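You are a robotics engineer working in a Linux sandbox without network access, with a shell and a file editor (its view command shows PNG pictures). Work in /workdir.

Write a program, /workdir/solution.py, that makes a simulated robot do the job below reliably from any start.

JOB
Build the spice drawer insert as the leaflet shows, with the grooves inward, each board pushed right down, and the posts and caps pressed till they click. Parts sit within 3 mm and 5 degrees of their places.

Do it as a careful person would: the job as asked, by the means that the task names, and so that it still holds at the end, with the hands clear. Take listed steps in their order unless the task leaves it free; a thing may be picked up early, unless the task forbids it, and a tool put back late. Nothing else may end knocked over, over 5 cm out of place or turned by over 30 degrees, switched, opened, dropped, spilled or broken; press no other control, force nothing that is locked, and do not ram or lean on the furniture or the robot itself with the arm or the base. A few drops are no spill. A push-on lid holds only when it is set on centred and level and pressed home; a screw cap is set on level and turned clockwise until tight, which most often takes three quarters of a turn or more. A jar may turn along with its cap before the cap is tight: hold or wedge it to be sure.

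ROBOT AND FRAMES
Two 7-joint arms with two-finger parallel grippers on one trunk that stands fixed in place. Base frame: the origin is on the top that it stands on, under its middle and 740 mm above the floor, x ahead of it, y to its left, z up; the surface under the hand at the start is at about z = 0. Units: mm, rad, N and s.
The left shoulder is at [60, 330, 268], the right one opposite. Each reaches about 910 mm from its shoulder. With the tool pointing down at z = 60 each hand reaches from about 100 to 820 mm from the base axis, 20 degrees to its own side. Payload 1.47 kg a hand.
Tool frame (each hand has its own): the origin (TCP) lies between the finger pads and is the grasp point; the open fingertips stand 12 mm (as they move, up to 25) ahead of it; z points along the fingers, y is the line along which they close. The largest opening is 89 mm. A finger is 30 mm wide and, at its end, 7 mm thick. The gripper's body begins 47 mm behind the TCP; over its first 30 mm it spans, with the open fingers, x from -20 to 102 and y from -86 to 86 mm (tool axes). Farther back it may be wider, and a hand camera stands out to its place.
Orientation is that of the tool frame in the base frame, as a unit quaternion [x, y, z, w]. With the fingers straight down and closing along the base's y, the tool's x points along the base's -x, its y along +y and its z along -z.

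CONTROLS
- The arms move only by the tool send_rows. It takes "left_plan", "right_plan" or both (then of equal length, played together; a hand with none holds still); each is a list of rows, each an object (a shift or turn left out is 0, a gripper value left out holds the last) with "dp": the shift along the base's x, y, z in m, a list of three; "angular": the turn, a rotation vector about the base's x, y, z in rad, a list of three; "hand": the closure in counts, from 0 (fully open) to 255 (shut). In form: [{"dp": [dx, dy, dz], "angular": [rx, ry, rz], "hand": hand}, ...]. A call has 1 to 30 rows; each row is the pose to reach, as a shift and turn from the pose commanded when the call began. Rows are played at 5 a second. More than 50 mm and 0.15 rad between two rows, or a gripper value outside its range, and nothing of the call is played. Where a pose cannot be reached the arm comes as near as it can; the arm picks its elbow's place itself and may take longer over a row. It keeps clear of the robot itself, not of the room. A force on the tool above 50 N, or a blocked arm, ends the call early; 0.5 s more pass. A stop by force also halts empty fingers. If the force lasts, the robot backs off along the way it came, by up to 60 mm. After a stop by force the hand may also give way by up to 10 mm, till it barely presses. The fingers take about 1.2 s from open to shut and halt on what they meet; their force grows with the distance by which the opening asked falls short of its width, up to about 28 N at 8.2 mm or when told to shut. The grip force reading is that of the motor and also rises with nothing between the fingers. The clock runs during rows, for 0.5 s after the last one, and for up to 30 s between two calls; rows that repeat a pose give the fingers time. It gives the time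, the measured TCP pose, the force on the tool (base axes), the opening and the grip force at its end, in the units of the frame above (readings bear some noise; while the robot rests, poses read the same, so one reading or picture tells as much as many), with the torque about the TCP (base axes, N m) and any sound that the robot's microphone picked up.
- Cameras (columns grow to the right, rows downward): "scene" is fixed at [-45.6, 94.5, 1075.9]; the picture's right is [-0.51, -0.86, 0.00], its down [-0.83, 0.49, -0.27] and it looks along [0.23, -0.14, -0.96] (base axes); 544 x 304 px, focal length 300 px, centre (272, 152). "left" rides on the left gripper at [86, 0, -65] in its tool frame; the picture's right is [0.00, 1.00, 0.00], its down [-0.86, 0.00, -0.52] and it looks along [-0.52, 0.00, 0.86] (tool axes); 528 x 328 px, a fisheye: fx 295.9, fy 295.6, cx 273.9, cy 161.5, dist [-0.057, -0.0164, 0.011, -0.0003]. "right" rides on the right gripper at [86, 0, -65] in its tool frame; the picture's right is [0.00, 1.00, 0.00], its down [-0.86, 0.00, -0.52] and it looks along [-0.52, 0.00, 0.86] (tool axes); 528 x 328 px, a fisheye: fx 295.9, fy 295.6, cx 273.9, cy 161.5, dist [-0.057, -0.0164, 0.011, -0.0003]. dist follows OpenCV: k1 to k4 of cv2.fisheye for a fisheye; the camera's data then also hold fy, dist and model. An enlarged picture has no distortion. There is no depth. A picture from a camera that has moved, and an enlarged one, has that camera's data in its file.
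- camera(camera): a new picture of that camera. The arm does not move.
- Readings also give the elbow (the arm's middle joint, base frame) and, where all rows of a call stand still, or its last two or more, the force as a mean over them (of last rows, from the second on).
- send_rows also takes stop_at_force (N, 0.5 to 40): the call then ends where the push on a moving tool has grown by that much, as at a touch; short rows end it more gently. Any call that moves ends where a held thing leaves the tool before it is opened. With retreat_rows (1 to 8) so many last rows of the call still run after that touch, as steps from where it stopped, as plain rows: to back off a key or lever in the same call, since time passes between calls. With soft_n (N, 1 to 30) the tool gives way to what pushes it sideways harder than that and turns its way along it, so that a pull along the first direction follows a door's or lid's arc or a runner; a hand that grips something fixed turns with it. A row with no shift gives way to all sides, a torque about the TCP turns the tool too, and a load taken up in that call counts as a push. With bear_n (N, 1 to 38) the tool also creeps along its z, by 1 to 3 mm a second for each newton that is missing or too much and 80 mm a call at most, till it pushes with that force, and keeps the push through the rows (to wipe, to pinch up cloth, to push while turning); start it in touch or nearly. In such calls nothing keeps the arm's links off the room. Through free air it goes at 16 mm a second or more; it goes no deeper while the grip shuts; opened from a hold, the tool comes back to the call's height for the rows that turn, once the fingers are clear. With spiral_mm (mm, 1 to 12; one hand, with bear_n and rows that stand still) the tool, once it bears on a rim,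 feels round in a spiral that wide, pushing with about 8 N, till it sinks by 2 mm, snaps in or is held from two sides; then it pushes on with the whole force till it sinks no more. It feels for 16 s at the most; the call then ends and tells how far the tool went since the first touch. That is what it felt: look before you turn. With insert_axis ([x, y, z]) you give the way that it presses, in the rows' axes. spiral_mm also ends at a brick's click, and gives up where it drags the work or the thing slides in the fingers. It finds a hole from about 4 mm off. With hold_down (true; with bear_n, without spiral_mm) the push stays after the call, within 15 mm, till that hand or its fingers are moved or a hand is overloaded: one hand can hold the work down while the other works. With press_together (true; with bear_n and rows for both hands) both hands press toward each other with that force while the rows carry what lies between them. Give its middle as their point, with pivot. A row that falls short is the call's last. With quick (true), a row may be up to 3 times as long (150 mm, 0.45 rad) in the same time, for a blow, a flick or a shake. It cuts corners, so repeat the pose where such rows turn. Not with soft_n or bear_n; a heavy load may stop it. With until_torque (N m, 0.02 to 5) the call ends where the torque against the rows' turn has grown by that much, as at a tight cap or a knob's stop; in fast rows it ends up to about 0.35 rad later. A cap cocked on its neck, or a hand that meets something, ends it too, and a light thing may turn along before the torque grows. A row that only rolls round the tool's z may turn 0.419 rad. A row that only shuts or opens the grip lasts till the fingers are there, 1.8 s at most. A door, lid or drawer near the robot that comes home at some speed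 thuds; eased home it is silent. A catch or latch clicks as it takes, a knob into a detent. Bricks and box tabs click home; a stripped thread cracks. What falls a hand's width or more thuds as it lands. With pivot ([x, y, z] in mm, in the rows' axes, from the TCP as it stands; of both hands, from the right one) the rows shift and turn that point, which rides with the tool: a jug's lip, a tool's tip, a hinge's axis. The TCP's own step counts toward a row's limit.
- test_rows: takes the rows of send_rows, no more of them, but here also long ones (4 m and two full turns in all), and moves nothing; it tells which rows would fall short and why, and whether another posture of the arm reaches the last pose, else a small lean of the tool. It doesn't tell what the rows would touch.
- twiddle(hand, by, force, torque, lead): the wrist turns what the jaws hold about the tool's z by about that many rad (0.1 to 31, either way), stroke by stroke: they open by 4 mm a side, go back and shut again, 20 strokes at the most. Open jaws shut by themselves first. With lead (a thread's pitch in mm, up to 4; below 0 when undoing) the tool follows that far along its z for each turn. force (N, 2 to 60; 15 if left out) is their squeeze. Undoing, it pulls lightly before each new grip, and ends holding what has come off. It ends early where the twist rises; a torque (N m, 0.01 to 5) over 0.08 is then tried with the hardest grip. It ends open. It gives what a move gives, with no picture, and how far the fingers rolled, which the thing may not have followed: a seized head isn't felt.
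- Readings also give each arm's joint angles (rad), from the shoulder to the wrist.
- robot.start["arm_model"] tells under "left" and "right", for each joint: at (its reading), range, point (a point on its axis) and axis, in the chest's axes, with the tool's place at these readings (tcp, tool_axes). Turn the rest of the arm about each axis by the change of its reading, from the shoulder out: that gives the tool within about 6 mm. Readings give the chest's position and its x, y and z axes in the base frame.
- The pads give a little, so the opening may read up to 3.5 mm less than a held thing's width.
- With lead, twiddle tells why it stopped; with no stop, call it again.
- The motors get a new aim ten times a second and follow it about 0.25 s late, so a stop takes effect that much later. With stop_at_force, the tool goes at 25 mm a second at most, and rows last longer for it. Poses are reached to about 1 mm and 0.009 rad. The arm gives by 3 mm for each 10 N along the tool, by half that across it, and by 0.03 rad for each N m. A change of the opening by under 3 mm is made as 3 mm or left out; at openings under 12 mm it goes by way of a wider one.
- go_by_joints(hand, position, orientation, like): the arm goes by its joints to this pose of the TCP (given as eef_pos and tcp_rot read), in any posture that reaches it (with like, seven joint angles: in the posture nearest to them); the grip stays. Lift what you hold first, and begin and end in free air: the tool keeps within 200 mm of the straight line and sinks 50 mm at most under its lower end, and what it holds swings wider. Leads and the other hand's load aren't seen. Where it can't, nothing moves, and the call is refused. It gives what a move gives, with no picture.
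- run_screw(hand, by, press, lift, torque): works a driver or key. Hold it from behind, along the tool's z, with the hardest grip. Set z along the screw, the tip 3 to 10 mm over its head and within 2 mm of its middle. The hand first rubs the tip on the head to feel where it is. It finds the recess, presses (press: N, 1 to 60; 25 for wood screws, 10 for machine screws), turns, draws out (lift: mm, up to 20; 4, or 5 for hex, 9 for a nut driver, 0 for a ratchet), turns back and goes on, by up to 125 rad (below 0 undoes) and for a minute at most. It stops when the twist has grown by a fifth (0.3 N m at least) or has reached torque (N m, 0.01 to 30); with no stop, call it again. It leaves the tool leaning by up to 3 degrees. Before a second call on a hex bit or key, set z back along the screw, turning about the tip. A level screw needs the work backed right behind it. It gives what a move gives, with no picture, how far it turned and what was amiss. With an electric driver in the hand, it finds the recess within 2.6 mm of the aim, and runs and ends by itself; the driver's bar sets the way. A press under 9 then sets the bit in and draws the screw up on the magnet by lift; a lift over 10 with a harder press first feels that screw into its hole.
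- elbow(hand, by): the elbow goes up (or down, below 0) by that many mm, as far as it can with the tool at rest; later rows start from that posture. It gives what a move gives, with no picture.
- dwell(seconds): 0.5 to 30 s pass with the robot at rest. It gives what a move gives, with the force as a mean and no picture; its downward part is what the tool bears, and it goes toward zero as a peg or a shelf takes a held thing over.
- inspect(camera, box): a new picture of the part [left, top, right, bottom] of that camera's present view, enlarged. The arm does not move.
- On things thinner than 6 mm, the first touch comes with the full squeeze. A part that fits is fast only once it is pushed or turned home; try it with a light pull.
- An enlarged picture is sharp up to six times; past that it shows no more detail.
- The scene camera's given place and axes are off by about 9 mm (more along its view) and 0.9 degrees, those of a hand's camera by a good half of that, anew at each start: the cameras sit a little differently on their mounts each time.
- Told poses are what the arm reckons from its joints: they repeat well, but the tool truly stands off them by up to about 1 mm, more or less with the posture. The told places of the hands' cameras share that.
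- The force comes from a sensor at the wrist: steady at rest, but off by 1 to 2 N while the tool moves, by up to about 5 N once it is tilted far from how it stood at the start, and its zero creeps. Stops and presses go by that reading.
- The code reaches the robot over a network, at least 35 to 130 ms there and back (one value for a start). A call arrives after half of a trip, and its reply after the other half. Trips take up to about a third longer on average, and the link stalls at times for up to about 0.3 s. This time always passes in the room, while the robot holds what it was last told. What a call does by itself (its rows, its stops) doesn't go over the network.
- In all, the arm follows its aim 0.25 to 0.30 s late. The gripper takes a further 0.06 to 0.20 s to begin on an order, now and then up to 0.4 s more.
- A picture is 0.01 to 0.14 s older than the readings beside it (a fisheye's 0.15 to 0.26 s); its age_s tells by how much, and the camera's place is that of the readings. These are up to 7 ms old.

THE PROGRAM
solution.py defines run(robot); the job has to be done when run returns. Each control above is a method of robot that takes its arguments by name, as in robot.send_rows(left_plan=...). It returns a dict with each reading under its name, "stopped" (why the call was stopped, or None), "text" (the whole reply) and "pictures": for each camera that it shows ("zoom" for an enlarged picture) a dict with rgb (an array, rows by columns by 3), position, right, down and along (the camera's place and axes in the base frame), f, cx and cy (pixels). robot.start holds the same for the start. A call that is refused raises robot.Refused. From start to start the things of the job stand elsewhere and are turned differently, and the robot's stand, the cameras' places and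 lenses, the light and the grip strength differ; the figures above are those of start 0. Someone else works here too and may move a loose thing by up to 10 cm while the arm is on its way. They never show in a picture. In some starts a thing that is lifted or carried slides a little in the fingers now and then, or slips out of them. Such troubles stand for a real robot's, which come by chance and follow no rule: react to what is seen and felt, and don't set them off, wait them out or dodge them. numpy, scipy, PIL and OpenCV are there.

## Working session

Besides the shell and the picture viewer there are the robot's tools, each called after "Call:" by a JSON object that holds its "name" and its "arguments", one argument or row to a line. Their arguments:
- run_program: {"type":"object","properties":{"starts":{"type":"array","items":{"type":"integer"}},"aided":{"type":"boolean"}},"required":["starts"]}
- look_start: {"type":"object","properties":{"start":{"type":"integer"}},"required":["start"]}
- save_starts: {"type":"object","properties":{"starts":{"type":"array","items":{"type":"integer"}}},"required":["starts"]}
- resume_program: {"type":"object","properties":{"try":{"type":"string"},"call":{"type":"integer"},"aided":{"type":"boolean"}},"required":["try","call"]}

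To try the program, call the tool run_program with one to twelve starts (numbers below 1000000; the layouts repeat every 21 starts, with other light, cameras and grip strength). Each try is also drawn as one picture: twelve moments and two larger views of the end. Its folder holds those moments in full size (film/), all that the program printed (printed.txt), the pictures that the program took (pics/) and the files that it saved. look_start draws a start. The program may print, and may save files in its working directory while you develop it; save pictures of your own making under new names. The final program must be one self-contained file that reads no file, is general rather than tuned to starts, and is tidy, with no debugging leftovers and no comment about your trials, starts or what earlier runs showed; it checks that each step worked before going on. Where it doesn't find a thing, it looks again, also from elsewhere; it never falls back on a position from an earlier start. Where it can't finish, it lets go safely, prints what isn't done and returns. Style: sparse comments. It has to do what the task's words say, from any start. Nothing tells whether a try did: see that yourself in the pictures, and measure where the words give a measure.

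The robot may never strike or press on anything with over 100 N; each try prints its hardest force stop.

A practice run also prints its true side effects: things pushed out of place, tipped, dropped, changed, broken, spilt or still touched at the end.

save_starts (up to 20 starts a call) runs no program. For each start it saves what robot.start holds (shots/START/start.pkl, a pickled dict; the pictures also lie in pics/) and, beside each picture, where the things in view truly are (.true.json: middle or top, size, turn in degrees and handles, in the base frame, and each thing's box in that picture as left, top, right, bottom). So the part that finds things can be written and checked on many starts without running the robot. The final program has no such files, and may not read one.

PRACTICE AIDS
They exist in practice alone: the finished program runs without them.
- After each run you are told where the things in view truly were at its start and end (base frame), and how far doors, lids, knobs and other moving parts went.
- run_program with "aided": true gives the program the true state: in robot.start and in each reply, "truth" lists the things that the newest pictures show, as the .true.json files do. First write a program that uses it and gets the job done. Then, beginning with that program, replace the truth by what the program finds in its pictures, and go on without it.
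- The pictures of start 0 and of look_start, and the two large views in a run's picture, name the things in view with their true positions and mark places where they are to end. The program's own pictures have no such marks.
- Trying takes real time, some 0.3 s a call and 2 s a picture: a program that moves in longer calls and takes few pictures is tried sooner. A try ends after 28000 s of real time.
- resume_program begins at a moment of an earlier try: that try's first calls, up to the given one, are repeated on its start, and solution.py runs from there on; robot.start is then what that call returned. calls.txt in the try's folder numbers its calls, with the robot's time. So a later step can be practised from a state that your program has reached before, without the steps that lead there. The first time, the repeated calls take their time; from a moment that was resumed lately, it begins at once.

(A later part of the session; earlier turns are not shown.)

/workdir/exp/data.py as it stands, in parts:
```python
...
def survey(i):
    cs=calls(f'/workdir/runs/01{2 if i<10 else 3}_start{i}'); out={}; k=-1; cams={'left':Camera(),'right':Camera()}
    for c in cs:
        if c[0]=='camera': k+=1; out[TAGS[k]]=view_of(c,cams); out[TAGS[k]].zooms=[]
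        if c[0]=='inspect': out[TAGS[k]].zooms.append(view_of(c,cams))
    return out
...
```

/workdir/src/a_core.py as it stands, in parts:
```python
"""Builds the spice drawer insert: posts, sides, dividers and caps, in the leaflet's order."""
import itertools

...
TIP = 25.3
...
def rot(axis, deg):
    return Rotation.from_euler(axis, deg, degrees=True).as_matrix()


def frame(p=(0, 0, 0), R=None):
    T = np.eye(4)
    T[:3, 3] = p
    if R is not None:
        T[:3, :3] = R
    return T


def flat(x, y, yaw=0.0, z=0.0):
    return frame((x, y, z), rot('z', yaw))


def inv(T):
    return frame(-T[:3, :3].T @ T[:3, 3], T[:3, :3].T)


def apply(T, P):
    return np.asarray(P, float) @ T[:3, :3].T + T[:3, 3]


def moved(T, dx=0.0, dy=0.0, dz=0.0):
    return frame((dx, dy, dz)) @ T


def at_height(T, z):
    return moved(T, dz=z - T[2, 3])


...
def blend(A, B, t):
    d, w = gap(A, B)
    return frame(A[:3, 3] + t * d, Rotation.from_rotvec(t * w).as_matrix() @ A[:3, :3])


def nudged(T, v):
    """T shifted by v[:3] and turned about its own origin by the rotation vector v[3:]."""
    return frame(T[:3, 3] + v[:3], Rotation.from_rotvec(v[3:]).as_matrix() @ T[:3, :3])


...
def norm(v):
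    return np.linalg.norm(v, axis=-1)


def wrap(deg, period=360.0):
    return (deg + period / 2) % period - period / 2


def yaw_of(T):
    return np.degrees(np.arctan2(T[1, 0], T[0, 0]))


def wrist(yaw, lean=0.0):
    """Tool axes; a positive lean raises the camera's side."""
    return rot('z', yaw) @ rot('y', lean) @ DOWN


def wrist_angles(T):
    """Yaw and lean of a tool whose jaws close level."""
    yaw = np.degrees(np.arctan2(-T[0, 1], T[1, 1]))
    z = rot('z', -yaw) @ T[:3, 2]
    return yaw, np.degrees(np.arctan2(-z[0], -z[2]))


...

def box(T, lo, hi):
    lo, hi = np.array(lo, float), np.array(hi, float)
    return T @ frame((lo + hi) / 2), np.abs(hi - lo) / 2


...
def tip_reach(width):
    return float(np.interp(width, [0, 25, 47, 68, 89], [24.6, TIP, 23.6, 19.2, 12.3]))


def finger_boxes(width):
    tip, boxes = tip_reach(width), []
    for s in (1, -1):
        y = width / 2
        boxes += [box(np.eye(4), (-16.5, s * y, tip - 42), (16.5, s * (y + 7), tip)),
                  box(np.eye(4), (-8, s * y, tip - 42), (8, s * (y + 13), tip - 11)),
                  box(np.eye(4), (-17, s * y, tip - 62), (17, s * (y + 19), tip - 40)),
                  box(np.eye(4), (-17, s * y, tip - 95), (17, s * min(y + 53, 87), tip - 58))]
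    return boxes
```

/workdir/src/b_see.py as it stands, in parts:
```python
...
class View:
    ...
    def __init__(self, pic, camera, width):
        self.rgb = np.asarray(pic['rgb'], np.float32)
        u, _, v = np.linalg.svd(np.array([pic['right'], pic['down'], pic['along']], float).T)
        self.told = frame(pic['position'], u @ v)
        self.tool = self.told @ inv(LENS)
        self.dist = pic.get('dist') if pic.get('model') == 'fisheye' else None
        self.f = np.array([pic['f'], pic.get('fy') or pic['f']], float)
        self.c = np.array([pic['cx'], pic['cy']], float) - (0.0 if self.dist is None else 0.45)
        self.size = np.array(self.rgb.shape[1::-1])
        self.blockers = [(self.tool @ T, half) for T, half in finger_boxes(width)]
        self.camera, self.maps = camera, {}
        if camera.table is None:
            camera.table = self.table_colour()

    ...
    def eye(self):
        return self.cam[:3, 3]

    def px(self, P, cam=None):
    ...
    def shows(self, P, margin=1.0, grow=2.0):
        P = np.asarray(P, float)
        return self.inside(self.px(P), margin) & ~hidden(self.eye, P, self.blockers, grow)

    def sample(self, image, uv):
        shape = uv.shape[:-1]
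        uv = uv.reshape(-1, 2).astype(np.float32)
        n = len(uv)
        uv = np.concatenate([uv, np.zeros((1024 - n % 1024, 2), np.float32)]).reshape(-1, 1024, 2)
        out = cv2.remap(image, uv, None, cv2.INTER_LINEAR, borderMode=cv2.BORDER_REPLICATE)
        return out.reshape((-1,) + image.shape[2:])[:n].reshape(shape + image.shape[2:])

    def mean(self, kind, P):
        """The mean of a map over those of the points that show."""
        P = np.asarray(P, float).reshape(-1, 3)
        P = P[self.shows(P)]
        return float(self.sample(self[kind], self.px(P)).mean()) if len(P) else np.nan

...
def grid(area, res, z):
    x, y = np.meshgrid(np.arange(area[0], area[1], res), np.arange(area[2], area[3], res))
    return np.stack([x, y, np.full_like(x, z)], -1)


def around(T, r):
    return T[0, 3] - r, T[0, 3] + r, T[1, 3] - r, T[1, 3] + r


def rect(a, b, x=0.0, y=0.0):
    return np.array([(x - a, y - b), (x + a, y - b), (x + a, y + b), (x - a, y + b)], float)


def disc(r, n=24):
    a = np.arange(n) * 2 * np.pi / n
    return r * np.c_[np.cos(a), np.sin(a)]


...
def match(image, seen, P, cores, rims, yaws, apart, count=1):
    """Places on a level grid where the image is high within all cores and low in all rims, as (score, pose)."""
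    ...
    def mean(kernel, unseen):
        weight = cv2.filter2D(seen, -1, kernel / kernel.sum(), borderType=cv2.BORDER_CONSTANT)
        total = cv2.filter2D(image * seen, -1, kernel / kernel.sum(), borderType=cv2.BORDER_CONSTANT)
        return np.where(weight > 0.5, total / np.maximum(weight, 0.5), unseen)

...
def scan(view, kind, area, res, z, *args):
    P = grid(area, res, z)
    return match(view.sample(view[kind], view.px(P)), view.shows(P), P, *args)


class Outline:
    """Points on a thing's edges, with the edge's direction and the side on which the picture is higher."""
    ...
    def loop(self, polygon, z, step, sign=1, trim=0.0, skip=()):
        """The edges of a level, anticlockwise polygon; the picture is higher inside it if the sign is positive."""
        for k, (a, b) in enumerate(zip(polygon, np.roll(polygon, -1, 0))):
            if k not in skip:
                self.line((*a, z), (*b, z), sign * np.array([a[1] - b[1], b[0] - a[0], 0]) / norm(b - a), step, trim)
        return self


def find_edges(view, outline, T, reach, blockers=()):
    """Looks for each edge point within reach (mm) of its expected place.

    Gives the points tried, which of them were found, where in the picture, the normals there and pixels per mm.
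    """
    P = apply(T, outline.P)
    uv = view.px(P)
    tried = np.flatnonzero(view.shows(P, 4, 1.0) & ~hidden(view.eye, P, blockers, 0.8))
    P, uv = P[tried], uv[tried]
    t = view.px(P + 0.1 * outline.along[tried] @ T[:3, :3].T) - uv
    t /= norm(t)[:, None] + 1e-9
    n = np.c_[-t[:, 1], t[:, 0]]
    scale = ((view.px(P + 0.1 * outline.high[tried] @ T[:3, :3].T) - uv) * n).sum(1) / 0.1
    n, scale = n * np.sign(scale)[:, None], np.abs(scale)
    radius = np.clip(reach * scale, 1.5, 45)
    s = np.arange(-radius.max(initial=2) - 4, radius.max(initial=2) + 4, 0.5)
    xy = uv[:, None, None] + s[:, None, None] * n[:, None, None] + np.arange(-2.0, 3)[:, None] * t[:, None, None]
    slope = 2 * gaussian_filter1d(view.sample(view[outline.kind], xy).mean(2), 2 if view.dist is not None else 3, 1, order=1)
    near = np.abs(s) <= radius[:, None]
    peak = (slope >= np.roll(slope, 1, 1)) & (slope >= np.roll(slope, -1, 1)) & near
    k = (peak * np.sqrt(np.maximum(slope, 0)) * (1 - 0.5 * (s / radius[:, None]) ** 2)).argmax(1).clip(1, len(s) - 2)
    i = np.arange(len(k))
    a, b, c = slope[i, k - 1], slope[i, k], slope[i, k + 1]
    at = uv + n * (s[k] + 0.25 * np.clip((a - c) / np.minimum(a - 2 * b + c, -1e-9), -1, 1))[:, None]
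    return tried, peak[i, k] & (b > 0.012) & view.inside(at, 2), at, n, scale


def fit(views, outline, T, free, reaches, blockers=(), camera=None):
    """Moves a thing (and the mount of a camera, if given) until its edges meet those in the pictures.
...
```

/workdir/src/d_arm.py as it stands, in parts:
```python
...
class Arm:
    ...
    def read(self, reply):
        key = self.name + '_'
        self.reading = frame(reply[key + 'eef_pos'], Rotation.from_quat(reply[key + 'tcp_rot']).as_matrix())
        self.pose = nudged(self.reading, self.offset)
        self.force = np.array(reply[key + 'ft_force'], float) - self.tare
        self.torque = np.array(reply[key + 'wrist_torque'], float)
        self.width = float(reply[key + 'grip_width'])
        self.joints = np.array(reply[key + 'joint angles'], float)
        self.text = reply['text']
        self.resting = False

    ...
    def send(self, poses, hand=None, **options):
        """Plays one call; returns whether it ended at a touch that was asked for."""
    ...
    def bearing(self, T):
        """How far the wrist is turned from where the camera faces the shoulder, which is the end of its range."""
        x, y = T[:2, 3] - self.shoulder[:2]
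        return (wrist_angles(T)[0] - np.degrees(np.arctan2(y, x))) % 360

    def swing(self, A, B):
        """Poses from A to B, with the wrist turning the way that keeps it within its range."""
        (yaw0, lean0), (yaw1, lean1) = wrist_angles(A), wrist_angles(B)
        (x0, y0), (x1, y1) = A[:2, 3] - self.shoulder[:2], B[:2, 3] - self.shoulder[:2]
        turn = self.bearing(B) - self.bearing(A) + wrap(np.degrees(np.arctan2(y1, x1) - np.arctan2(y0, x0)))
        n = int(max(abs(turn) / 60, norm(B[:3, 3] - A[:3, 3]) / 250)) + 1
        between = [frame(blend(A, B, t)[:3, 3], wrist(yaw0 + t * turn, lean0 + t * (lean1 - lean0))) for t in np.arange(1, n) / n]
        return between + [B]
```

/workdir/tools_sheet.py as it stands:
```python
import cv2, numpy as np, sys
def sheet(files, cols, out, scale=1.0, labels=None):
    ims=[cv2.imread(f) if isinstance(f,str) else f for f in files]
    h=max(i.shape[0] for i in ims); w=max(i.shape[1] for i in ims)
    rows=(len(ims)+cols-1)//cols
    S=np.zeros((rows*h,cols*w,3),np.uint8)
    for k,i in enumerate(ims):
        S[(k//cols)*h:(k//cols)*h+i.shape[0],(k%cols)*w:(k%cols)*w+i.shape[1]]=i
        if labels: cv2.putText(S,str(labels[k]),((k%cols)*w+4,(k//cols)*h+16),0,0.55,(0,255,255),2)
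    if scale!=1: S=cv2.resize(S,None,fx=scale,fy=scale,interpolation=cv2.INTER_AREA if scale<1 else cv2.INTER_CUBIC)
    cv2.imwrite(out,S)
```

View /workdir/tmp/s.png

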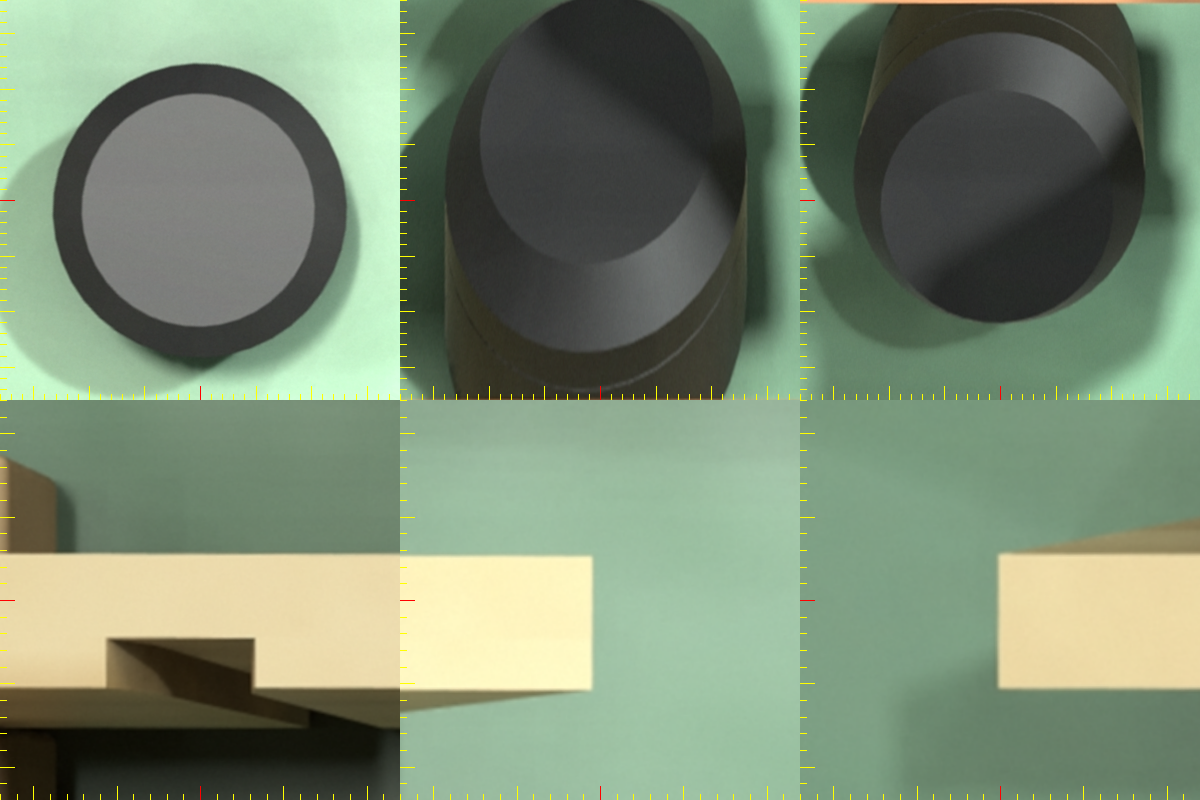

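```bash
cd /workdir && mkdir -p old && cp -r src old/src1 && python - <<'E'
s=open('src/a_core.py').read()
s=s.replace('''def box(T, lo, hi):
    lo, hi = np.array(lo, float), np.array(hi, float)
    return T @ frame((lo + hi) / 2), np.abs(hi - lo) / 2
''','''def box(lo, hi):
    lo, hi = np.array(lo, float), np.array(hi, float)
    return frame((lo + hi) / 2), np.abs(hi - lo) / 2


def posed(T, boxes):
    return [(T @ B, half) for B, half in boxes]


def skin(boxes, step):
    """Points on the faces of the boxes."""
    points = []
    for T, half in boxes:
        P = np.stack(np.meshgrid(*(np.linspace(-h, h, int(2 * h / step) + 2) for h in half)), -1).reshape(-1, 3)
        points.append(apply(T, P[(np.abs(P) > half - 1e-6).any(1)]))
    return np.concatenate(points)
''')
i=s.index('def finger_boxes')
s=s[:i]+'''def finger_boxes(width):
    tip, y, boxes = tip_reach(width), width / 2, []
    for s in (1, -1):
        boxes += [box((-16.5, s * y, tip - 42), (16.5, s * (y + 7), tip)),
                  box((-8, s * y, tip - 42), (8, s * (y + 13), tip - 11)),
                  box((-17, s * y, tip - 62), (17, s * (y + 19), tip - 36)),
                  box((-17, s * y, tip - 95), (17, s * min(y + 53, 87), tip - 58))]
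    return boxes


@functools.lru_cache
def hand_points(width):
    """Points on the fingers, the gripper's body, its camera and the wrist."""
    body = [box((-30, -56, -62), (30, 56, -35)), box((-41, -56, -152), (41, 56, -60)), box((-60, -25, -118), (-30, 25, -73)),
            box((38, -30, -125), (116, 30, -62)), box((60, -30, -62), (104, 30, -44))]
    wrist_links = [box((-46, -46, -200), (46, 46, -150)), box((-60, -60, -305), (60, 60, -200))]
    return np.r_[skin(finger_boxes(width), 7), skin(body, 10), skin(wrist_links, 18)]
'''
s=s.replace('import itertools','import functools\nimport itertools')
open('src/a_core.py','w').write(s)
s=open('src/b_see.py').read()
s=s.replace("self.blockers = [(self.tool @ T, half) for T, half in finger_boxes(width)]","self.blockers = posed(self.tool, finger_boxes(width))")
s=s.replace('''def find_edges(''','''def silhouette(kind, corners, eye):
    """The outline of a convex body as seen from the eye; the picture is higher inside it."""
    middle = corners.mean(0)
    axes = np.linalg.svd((middle - eye)[None])[2]
    q = (corners - eye) @ axes.T
    rim = corners[cv2.convexHull((q[:, 1:] / q[:, :1]).astype(np.float32), returnPoints=False)[:, 0]]
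    outline = Outline(kind)
    for a, b in zip(rim, np.roll(rim, -1, 0)):
        n = np.cross(b - a, a - eye)
        outline.line(a, b, n * np.sign(n @ (middle - a)) / norm(n), 1.5)
    return outline


def find_edges(''')
open('src/b_see.py','w').write(s)
E
cat > src/c_parts.py <<'E'
# ---------------------------------------------------------------- the parts

LEVEL = (0, 1, 5)
SOCKETS = np.array([(135, 95), (-135, 95), (-135, -95), (135, -95)], float)
BASE_TOP = 12.0
BASE_BODY = [box((-150, -110, -BASE_TOP), (150, 110, 0))]

BASE_EDGES = Outline('bright').loop(rect(150, 110), 0, 5, trim=2).loop(rect(128, 88), 0.3, 5, -1, trim=2)
for corner in SOCKETS:
    BASE_EDGES.loop(rect(6.4, 6.4, *corner), 0, 2.2, -1, trim=2)

Grasp = collections.namedtuple('Grasp', 'cost pose opening')


def spot_base(view):
    found = scan(view, 'pale', (-60, 700, -560, 200), 5.0, BASE_TOP, [rect(150, 110)], [rect(168, 128)], range(0, 180, 3), 100)
    return found[0][1] if found and found[0][0] > 0.45 else None


def pinch(point, yaw, lean):
    """The tool pose that has the middle of the pads at the point."""
    R = wrist(yaw, lean)
    return frame(point - 12 * R[:, 2], R)


def low_pinch(x, yaw, lean):
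    """The tool pose that takes a low thing at x with the pads' ends, just clear of what it lies on."""
    R = wrist(yaw, lean)
    T = frame((x, 0, 0) - R @ (-9 * np.clip(lean / 30, -1, 1), 0, TIP - 7), R)
    return moved(T, dz=1.5 - apply(T, (-16 * np.sign(lean), 0, TIP))[2])


class Thing:
    def __init__(self, kind, pose):
        self.kind, self.pose = kind, pose


class Board:
    """A kind of board. Its frame lies in the middle of the top edge, with x along it and y out of the grooved face."""

    def __init__(self, name, length, thick, height, holds, grooves=(), slots=()):
        self.name, self.length, self.width, self.height, self.grooves = name, length, thick, height, grooves
        a, b = length / 2, thick / 2
        self.body = [box((-a, -b, -height), (a, b, 0))]
        self.turns = [flat(0, 0, yaw) for yaw in ((0,) if grooves else (0, 180))]
        self.grasps = [Grasp(cost + abs(lean) / 5, flat(0, 0, yaw) @ pinch((-x, 0, -10), 0, lean), thick + 16)
                       for cost, x in holds for lean in (0, 15, -15, 30) for yaw in ((0, 180) if grooves else (0,))]
        self.map = 'bright' if grooves else 'timber'
        self.plain = Outline(self.map).loop(rect(a, b), 0, 4, trim=1, skip=(1, 3)).loop(rect(a, b), 0, 0.5, trim=1, skip=(0, 2))
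        self.edges = Outline(self.map)
        ends = [-a] + [x + s * 4.5 for x in slots for s in (-1, 1)] + [a]
        for x0, x1 in zip(ends[::2], ends[1::2]):
            top = rect((x1 - x0) / 2, b, (x0 + x1) / 2)
            self.edges.loop(top, 0, 0.6, trim=1, skip=(0, 2)).loop(top, 0, 2.5, trim=1, skip=(1, 2, 3) if grooves else (1, 3))
        if grooves:
            ends = [-a] + [x + s * 4.5 for x in grooves for s in (-1, 1)] + [a]
            for x0, x1 in zip(ends[::2], ends[1::2]):
                self.edges.line((x0, b, 0), (x1, b, 0), (0, -1, 0), 2.5, 1)
            for x in grooves:
                self.edges.loop(rect(4.5, 1.5, x, b - 1.5), 0, 0.4, -1, trim=0.7, skip=(2,))

    def spot(self, view, area, yaws, count):
        a, b = self.length / 2, self.width / 2
        cores = [rect(a / 3, b, x) for x in (-a / 1.5, 0, a / 1.5)]
        rims = [rect(a, 1.5, 0, s * (b + 3)) for s in (1, -1)]
        rims += [rect(4, b, s * (a + x), 0) for s in (1, -1) for x in (5, 18)]
        line = grid((-a, a, 0, 1), 4.0, 0.0)
        return [(score, self, T) for score, T in scan(view, self.map, area, 2.0, self.height, cores, rims, yaws, 20, count)
                if score > (0.2 if self.grooves else 0.09) and view.mean('wood', apply(T, line)) > 0.3
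                and (view.mean('redness', apply(T, line)) < 0.37) == bool(self.grooves)]

    def measure(self, view, T):
        """The pose of the upright board, turned so that its grooves fit, or None."""
        T, _ = fit([view], self.plain, T, LEVEL, (4, 2, 1.2))
        if self.grooves:
            notches = 0.0
            for x, s in itertools.product(self.grooves, (1, -1)):
                notch = grid((x - 1.5, x + 1.6, s * 2.7 - 0.5, s * 2.7 + 0.6), 0.5, 0.0)
                before, at, after = (view.mean('bright', apply(T, notch + (dx, 0, 0))) for dx in (-9, 0, 9))
                notches += s * np.nan_to_num(before + after - 2 * at)
            if abs(notches) < 0.5:
                return None
            T = T @ flat(0, 0, 0 if notches > 0 else 180)
        T, share = fit([view], self.edges, T, LEVEL, (1.5, 1))
        return T if share > 0.6 else None


LONG_SIDE = Board('long side', 256, 8, 55, ((0, 0), (2, 25), (2, -40)), grooves=(-65, 0, 65))
SHORT_SIDE = Board('short side', 176, 8, 55, ((0, 12), (2, 35), (3, -20)), grooves=(-31, 31))
LONG_DIVIDER = Board('long divider', 266, 5, 50, ((0, 0), (2, 25)), slots=(-65, 0, 65))
SHORT_DIVIDER = Board('short divider', 186, 5, 50, ((0, 8),))
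BOARDS = LONG_SIDE, SHORT_SIDE, LONG_DIVIDER, SHORT_DIVIDER


def spot_boards(view, area):
    """The upright boards within the area."""
    P = grid(area, 2.0, 52.0)
    image = view.sample(view['timber'], view.px(P))
    image = cv2.morphologyEx(cv2.GaussianBlur(image, (0, 0), 0.7), cv2.MORPH_TOPHAT, np.ones((6, 6)))
    weight = cv2.erode(view.shows(P).astype(np.uint8), np.ones((7, 7))) * view.sample(view['wood'], view.px(P))
    slope = (cv2.Scharr(image, -1, 1, 0) + 1j * cv2.Scharr(image, -1, 0, 1)) * weight
    yaw = np.degrees(np.angle((slope ** 2).sum())) / 2 + 90
    found = []
    for _, kind, T in sorted((c for kind in BOARDS for c in kind.spot(view, area, yaw + np.arange(-2, 3), 6)), key=lambda c: -c[0]):
        offsets = [apply(inv(other.pose), T[:3, 3]) for other in found]
        if not any(abs(x) < 170 and abs(y) < 22 for x, y, _ in offsets):
            T = kind.measure(view, T)
            if T is not None:
                found.append(Thing(kind, T))
    return found


class Small:
    """A post or a cap in one of its attitudes. Its frame lies under its middle, on what it rests on."""

    def spot(self, view, area, floor=0.0, count=6, res=2.0, yaws=None):
        found = scan(view, self.map, area, res, floor + self.top, self.cores, self.rims, yaws or self.yaws, self.apart, count)
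        return [(score, at_height(T, floor)) for score, T in found if score > self.least]

    def corners(self, T, grow):
        return apply(T, skin([(B, half + grow) for B, half in self.body], 100))


class Standing(Small):
    """A post on its tenon."""
    name, map, width, top, apart, least = 'post', 'metal', 22, 66, 25, 0.45
    body = [box((-11, -11, 11), (11, 11, 66)), box((-6, -6, 0), (6, 6, 11)), box((-4, -4, 66), (4, 4, 74))]
    cores = [rect(4, 4)] + [rect(2.5, 2.5, x, y) for x in (8, -8) for y in (8, -8)]
    rims = [rect(2, 13, x, 0) for x in (16, -16)] + [rect(13, 2, 0, y) for y in (16, -16)]
    yaws = range(0, 90, 10)
    turns = [flat(0, 0, yaw) for yaw in range(0, 360, 90)]
    grasps = [Grasp(abs(lean) / 12, pinch((0, 0, 50), 0, lean), 38) for lean in (0, 15, -15, 30, -30, 45)]
    edges = Outline('steel')
    for x, y in rect(7.85, 7.85):
        edges.loop(rect(2.9, 2.9, x, y), 66, 0.5, trim=1)

    def measure(self, view, T):
        T, share = fit([view], self.edges, T, LEVEL, (2.5, 1.5, 0.8, 0.6), posed(T, self.body[2:]))
        return T if share > 0.5 else None


class Lying(Small):
    """A post on its side, with x toward its stud."""
    name, map, width, top, apart, least = 'post', 'metal', 22, 20, 30, 0.6
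    body = [box((-26, -11, 0), (29, 11, 22)), box((-37, -6, 5), (37, 6, 17))]
    cores = [rect(14, 10, x) for x in (-14, 14)]
    rims = [rect(30, 3, 0, y) for y in (22, -22)] + [rect(3, 14, x, 0) for x in (47, -47)]
    yaws = range(0, 180, 10)
    turns = [np.eye(4)]
    upright = frame((11, 0, 37), rot('y', -90))
    grasps = [Grasp(cost + extra, low_pinch(12, yaw, lean), opening) for extra, opening in ((0, 42), (2, 32))
              for cost, yaw, lean in ((0, 180, -22), (1, 180, -30), (2, 180, -14), (1, 0, 55), (2, 0, 64), (2, 0, 47))]
    edges = Outline('steel').loop(rect(5.5, 5.6, -31.5), 16.8, 0.5, trim=1, skip=(1,))
    for y in (7.85, -7.85):
        edges.loop(rect(27.4, 2.9, 1.5, y), 22, 0.5, trim=1, skip=(0, 2))
        edges.line((-25, np.sign(y) * 10.75, 22), (28, np.sign(y) * 10.75, 22), (0, -np.sign(y), 0), 2.5)

    def measure(self, view, T):
        fits = [fit([view], self.edges, T @ flat(0, 0, yaw), LEVEL, (4, 2.5, 1.5, 0.8, 0.6)) for yaw in (0, 180)]
        (_, worse), (T, share) = sorted(fits, key=lambda f: f[1])
        return T if share > max(0.5, worse + 0.08) else None


class Cap(Small):
    name, map, width, top, apart, least = 'cap', 'black', 27, 11, 25, 0.5
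    body = [box((-13, -13, 0), (13, 13, 15))]
    cores, rims, yaws = [disc(11)], [disc(22)], (0,)
    turns = [flat(0, 0, yaw) for yaw in range(0, 360, 15)]
    grasps = [Grasp(abs(lean) / 12 + extra, low_pinch(0, 0, lean), opening)
              for extra, opening in ((0, 43), (2, 35)) for lean in (0, 15, -15, 30, -30, 45)]
    shape = np.concatenate([np.c_[disc(r, 48), np.full(48, z)] for r, z in ((13.5, 0), (13.5, 11), (10.5, 15))])

    def measure(self, view, T):
        T, share = fit([view], silhouette('shade', self.shape, apply(inv(T), view.eye)), T, (0, 1), (4, 2.5, 1.5, 0.8))
        return T if share > 0.6 else None


STANDING, LYING, CAP = Standing(), Lying(), Cap()
E
sed -i 's/^import functools/import collections\nimport functools/' src/a_core.py
cat > src/e_room.py <<'E'
# ---------------------------------------------------------------- room to move

ROOM = (-320, 960, -1000, 800)
TABLE = (-70, 650, -770, 405)
WALL, TALL = -790.0, 900.0
MARGINS = (2, 6, 12)


def floor_map(views, kind, P):
    """The highest value that any of the views shows at each point, and which points show at all."""
    values = np.array([np.where(view.shows(P, 3), view.sample(view[kind], view.px(P)), -1) for view in views]).max(0)
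    return np.maximum(values, 0).astype(np.float32), values >= 0


def within(T, P, a, b):
    q = apply(inv(T), P)
    return (np.abs(q[..., 0]) < a) & (np.abs(q[..., 1]) < b)


def spot_leaflet(views, base):
    """The frame in the middle of the foot of the leaflet's stand, with x pointing behind it, or None."""
    T = None
    for res, yaws in ((6.0, np.arange(-60, 61, 4)), (3.0, np.arange(-3, 3.5, 0.75))):
        P = grid(ROOM if T is None else around(T, 270), res, 2.0)
        table, seen = floor_map(views, 'table', P)
        seen &= ~within(base, P, 156, 116) & (np.abs(P[..., 0] - 300) < 350)
        cores = [rect(res, 70, res, y) for y in (-140, 0, 140)] + [rect(25, 200, 25)]
        rims = [rect(1.5 * res, 210, -1.5 * res)] + [rect(20, res, 20, s * (210 + res)) for s in (1, -1)]
        found = match(1 - table, seen, P, cores, rims, yaws + (0 if T is None else yaw_of(T)), 50)
        if not found:
            return T
        T = found[0][1]
    return T


def ground_heights(views, base, arms):
    """Heights of the racks, the leaflet's stand, the wall and the robot's feet."""
    P = grid(ROOM, 2.0, 0.0)
    table, seen = floor_map(views, 'table', moved_up(P, 5))
    wood, _ = floor_map(views, 'wood', moved_up(P, 5))
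    racks = seen & (table < 0.5) & (wood > 0.5) & ~within(base, P, 155, 115)
    racks &= (P[..., 0] > TABLE[0]) & (P[..., 0] < TABLE[1]) & (P[..., 1] > TABLE[2]) & (P[..., 1] < TABLE[3])
    heights = 20.0 * cv2.morphologyEx(racks.astype(np.uint8), cv2.MORPH_OPEN, np.ones((3, 3)))
    leaflet = spot_leaflet(views, base)
    if leaflet is not None:
        under = within(leaflet @ frame((97, 0, 0)), P, 99, 214)
        heights[under] = np.clip(12 + 1.75 * apply(inv(leaflet), P[under])[:, 0], 10, 268)
    for foot, radius in [((-15, 0), 55)] + [(arm.shoulder[:2], 63) for arm in arms]:
        heights[norm(P[..., :2] - foot) < radius] = TALL
    heights[P[..., 1] < WALL] = TALL
    return heights.astype(np.float32)


def moved_up(P, dz):
    return P + (0, 0, dz)


class Relief:
    """The heights of all that stands on the table, widened by each of the margins."""

    def __init__(self, ground, boxes):
        tops = np.zeros_like(ground)
        for P in sorted((skin([b], 1000) for b in boxes), key=lambda P: P[:, 2].max()):
            hull = cv2.convexHull(np.round(8 * (P[:, :2] - ROOM[::2])).astype(np.int32))
            cv2.fillConvexPoly(tops, hull, P[:, 2].max(), shift=4)
        heights = np.maximum(ground, tops)
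        self.maps = {m: cv2.dilate(heights, cv2.getStructuringElement(cv2.MORPH_ELLIPSE, (m + 1, m + 1))) for m in MARGINS}

    def depth(self, P, margin):
        """How far the points would have to rise to be clear."""
        heights = self.maps[margin]
        k = np.clip(np.round((P[:, :2] - ROOM[::2]) / 2).astype(int), 0, np.array(heights.shape[::-1]) - 1)
        return float((heights[k[:, 1], k[:, 0]] - P[:, 2]).max())

    def crowding(self, T, opening):
        """A cost for how tight the hand's place is; infinite where it doesn't fit."""
        P = apply(T, hand_points(opening))
        return next((cost for margin, cost in zip(MARGINS[::-1], (0, 0.5, 3)) if self.depth(P, margin) < -0.5), np.inf)

    def route(self, arm, A, B, points):
        """Poses from A to B that take the points (tool frame) over all that lies between, or None."""
        for delay in (0.0, 0.3, 0.45):
            poses = arm.swing(A, B, delay)
            z = np.array([T[2, 3] for T in poses])
            z += np.maximum([self.depth(apply(T, points), 6) + 18 for T in poses], 0)
            if z.max() < 480:
                z = np.maximum(z, np.maximum(np.r_[z[1:], 0], np.r_[0, z[:-1]]).clip(max=z + 1000) - 12)
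                z = np.minimum(np.maximum.accumulate(z), np.maximum.accumulate(z[::-1])[::-1])
                return [at_height(T, height) for T, height in zip(poses, z)] + [B]
        return None
E
python - <<'E'
s=open('/workdir/src/d_arm.py').read()
i=s.index('    def swing')
s=s[:i]+'''    def swing(self, A, B, delay=0.0):
        """Poses from A to B that keep off the arm's column and turn the wrist the way that its range allows.

        The delay is the share of the way, at each end, on which the tool doesn't turn.
        """
        (yaw0, lean0), (yaw1, lean1) = wrist_angles(A), wrist_angles(B)
        (x0, y0), (x1, y1) = ends = np.array([A[:2, 3], B[:2, 3]]) - self.shoulder[:2]
        turn = self.bearing(B) - self.bearing(A) + wrap(np.degrees(np.arctan2(y1, x1) - np.arctan2(y0, x0)))
        n = int(max(max(abs(turn), abs(lean1 - lean0)) / 7 / (1 - 2 * delay), norm(B[:3, 3] - A[:3, 3]) / 30)) + 1
        poses = []
        for t in np.arange(1, n) / n:
            p, s = blend(A, B, t)[:3, 3], np.clip((t - delay) / (1 - 2 * delay), 0, 1)
            out = p[:2] - self.shoulder[:2]
            least = min(220, *(norm(ends) + 0.4 * norm(ends - out)))
            p[:2] = self.shoulder[:2] + out * max(1, least / norm(out))
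            poses.append(frame(p, wrist(yaw0 + s * turn, lean0 + s * (lean1 - lean0))))
        return [A] + poses + [B]

    def strain(self, T):
        """A cost for how awkward the pose is; infinite where it is plainly out of reach."""
        out = apply(T, (0, 0, -247)) - self.shoulder
        twisted = abs(self.bearing(T) - 180)
        if norm(out) > 725 or norm(out[:2]) < 130 or twisted > 168:
            return np.inf
        return 0.5 * (twisted / 90) ** 3 + max(0, norm(out) - 620) / 25 + max(0, 200 - norm(out[:2])) / 25

    def lift_elbow(self):
        if self.elbow[2] < 430:
            self.read(self.robot.elbow(hand=self.name, by=300))

    def settle(self, T):
        """Goes to a pose nearby, by way of one farther off, since small steps are followed coarsely."""
        self.aim = self.pose
        self.send([nudged(T, np.r_[0, 0, 3, 0.022 * T[:3, 0]]), T])
'''
s=s.replace("        self.text = reply['text']","        self.elbow = np.array(reply[key + 'elbow'], float)\n        self.text = reply['text']")
open('/workdir/src/d_arm.py','w').write(s)
E
cat > tmp/b1.py <<'E'
exec(open('/workdir/exp/data.py').read())
M=pickle.load(open('tmp/mounts.pkl','rb'))
class A: 
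    def __init__(s,y): s.shoulder=np.array([60,y,268.])
ims=[]
for i in range(20):
    V=survey(i); V['Rcal0'].camera.mount,B=M[i,'right']; V['Lcal0'].camera.mount,T=M[i,'left']
    vs=[V[t] for t in 'Rcal0 Rlong Rshort Rcap0 Rcap1 Lpost0 Lpost1'.split()]
    t0=time.time(); Lf=spot_leaflet(vs,B); t1=time.time(); H=ground_heights(vs,B,[A(330),A(-330)]); t2=time.time()
    things=[]
    for tag in ('Rlong','Rshort'):
        v=V[tag]; e=v.eye; things+=spot_boards(v,(e[0]-250,e[0]+250,e[1]-180,e[1]+140))
    t3=time.time(); R=Relief(H,posed(B,BASE_BODY)+[b for t in things for b in posed(t.pose,t.kind.body)]); t4=time.time()
    print(i,Lf[:2,3],round(yaw_of(Lf),1),len(things),''.join(t.kind.name[0]+t.kind.name.split()[1][0]+' ' for t in things),np.round([t1-t0,t2-t1,t3-t2,t4-t3],2))
    im=cv2.applyColorMap(np.clip(np.sqrt(R.maps[2])*15,0,255).astype(np.uint8),cv2.COLORMAP_TURBO)
    ims.append(cv2.resize(im.transpose(1,0,2)[520:90:-1,740:80:-1],None,fx=.5,fy=.5,interpolation=cv2.INTER_AREA))
sheet(ims,4,'tmp/s.png',1,list(range(20)))
E
python tmp/b1.py
```

```text
0 [ 466. -202.] 0.8 9 ls ls ld ld ss ss sd sd sd  [ 2.58 11.96  3.01  0.01]
1 [ 529. -166.] -0.8 9 ls ls ld ld ss ss sd sd sd  [ 2.57 11.88  3.12  0.01]
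2 [ 469. -286.] -2.5 9 ls ls ld ld ss sd ss sd sd  [ 2.51 11.49  2.94  0.01]
3 [ 454. -235.] 6.5 9 ls ls ld ld ss ss sd sd sd  [ 2.53 11.23  2.58  0.01]
4 [ 472. -142.] -1.5 9 ls ls ld ld ss ss sd sd sd  [ 2.3  11.96  2.98  0.01]
5 [ 472. -166.] -1.5 9 ls ld ss ld ss ss sd sd sd  [ 2.19 10.96  2.91  0.01]
6 [ 517. -223.] -3.2 8 ls ld ld ss ss sd sd sd  [ 2.45 11.61  2.79  0.01]
7 [ 460. -166.] -0.8 9 ls ls ld ld ss ss sd sd sd  [ 2.4  11.74  2.95  0.01]
8 [ 445. -253.] 11.2 9 ls ls ld ld ss ss sd sd sd  [ 2.36 11.01  2.42  0.01]
9 [ 481. -184.] 0.0 9 ls ls ld ld ss ss sd sd sd  [ 2.03 11.15  2.88  0.01]
10 [ 475. -169.] 0.0 9 ls ls ld ld ss ss sd sd sd  [ 2.34 10.75  2.77  0.01]
11 [ 472. -172.] -2.5 9 ls ls ld ld ss ss sd sd sd  [ 2.43 11.96  3.11  0.01]
12 [ 502. -211.] -2.5 9 ls ls ld ld ss ss sd sd sd  [ 2.63 12.15  3.08  0.01]
13 [ 469. -196.] 1.5 9 ls ls ld ld ss ss sd sd sd  [ 2.55 11.57  2.86  0.01]
14 [ 481. -181.] 0.0 9 ls ls ld ld ss ss sd sd sd  [ 2.42 11.64  3.06  0.01]
15 [ 412. -277.] -3.2 9 ls ls ld ld ss ss sd sd sd  [ 2.65 11.73  2.71  0.01]
16 [ 472. -214.] 0.8 9 ls ls ld ld ss ss sd sd sd  [ 2.46 12.56  3.09  0.01]
17 [ 475. -247.] 0.0 9 ls ls ld ld ss ss sd sd sd  [ 2.12 11.69  3.03  0.01]
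18 [ 475. -157.] -1.5 9 ls ls ld ld ss ss sd sd sd  [ 2.43 10.12  2.59  0.01]
19 [ 526. -202.] 1.5 9 ls ld ls ld ss ss sd sd sd  [ 2.23 11.07  2.68  0.01]
```

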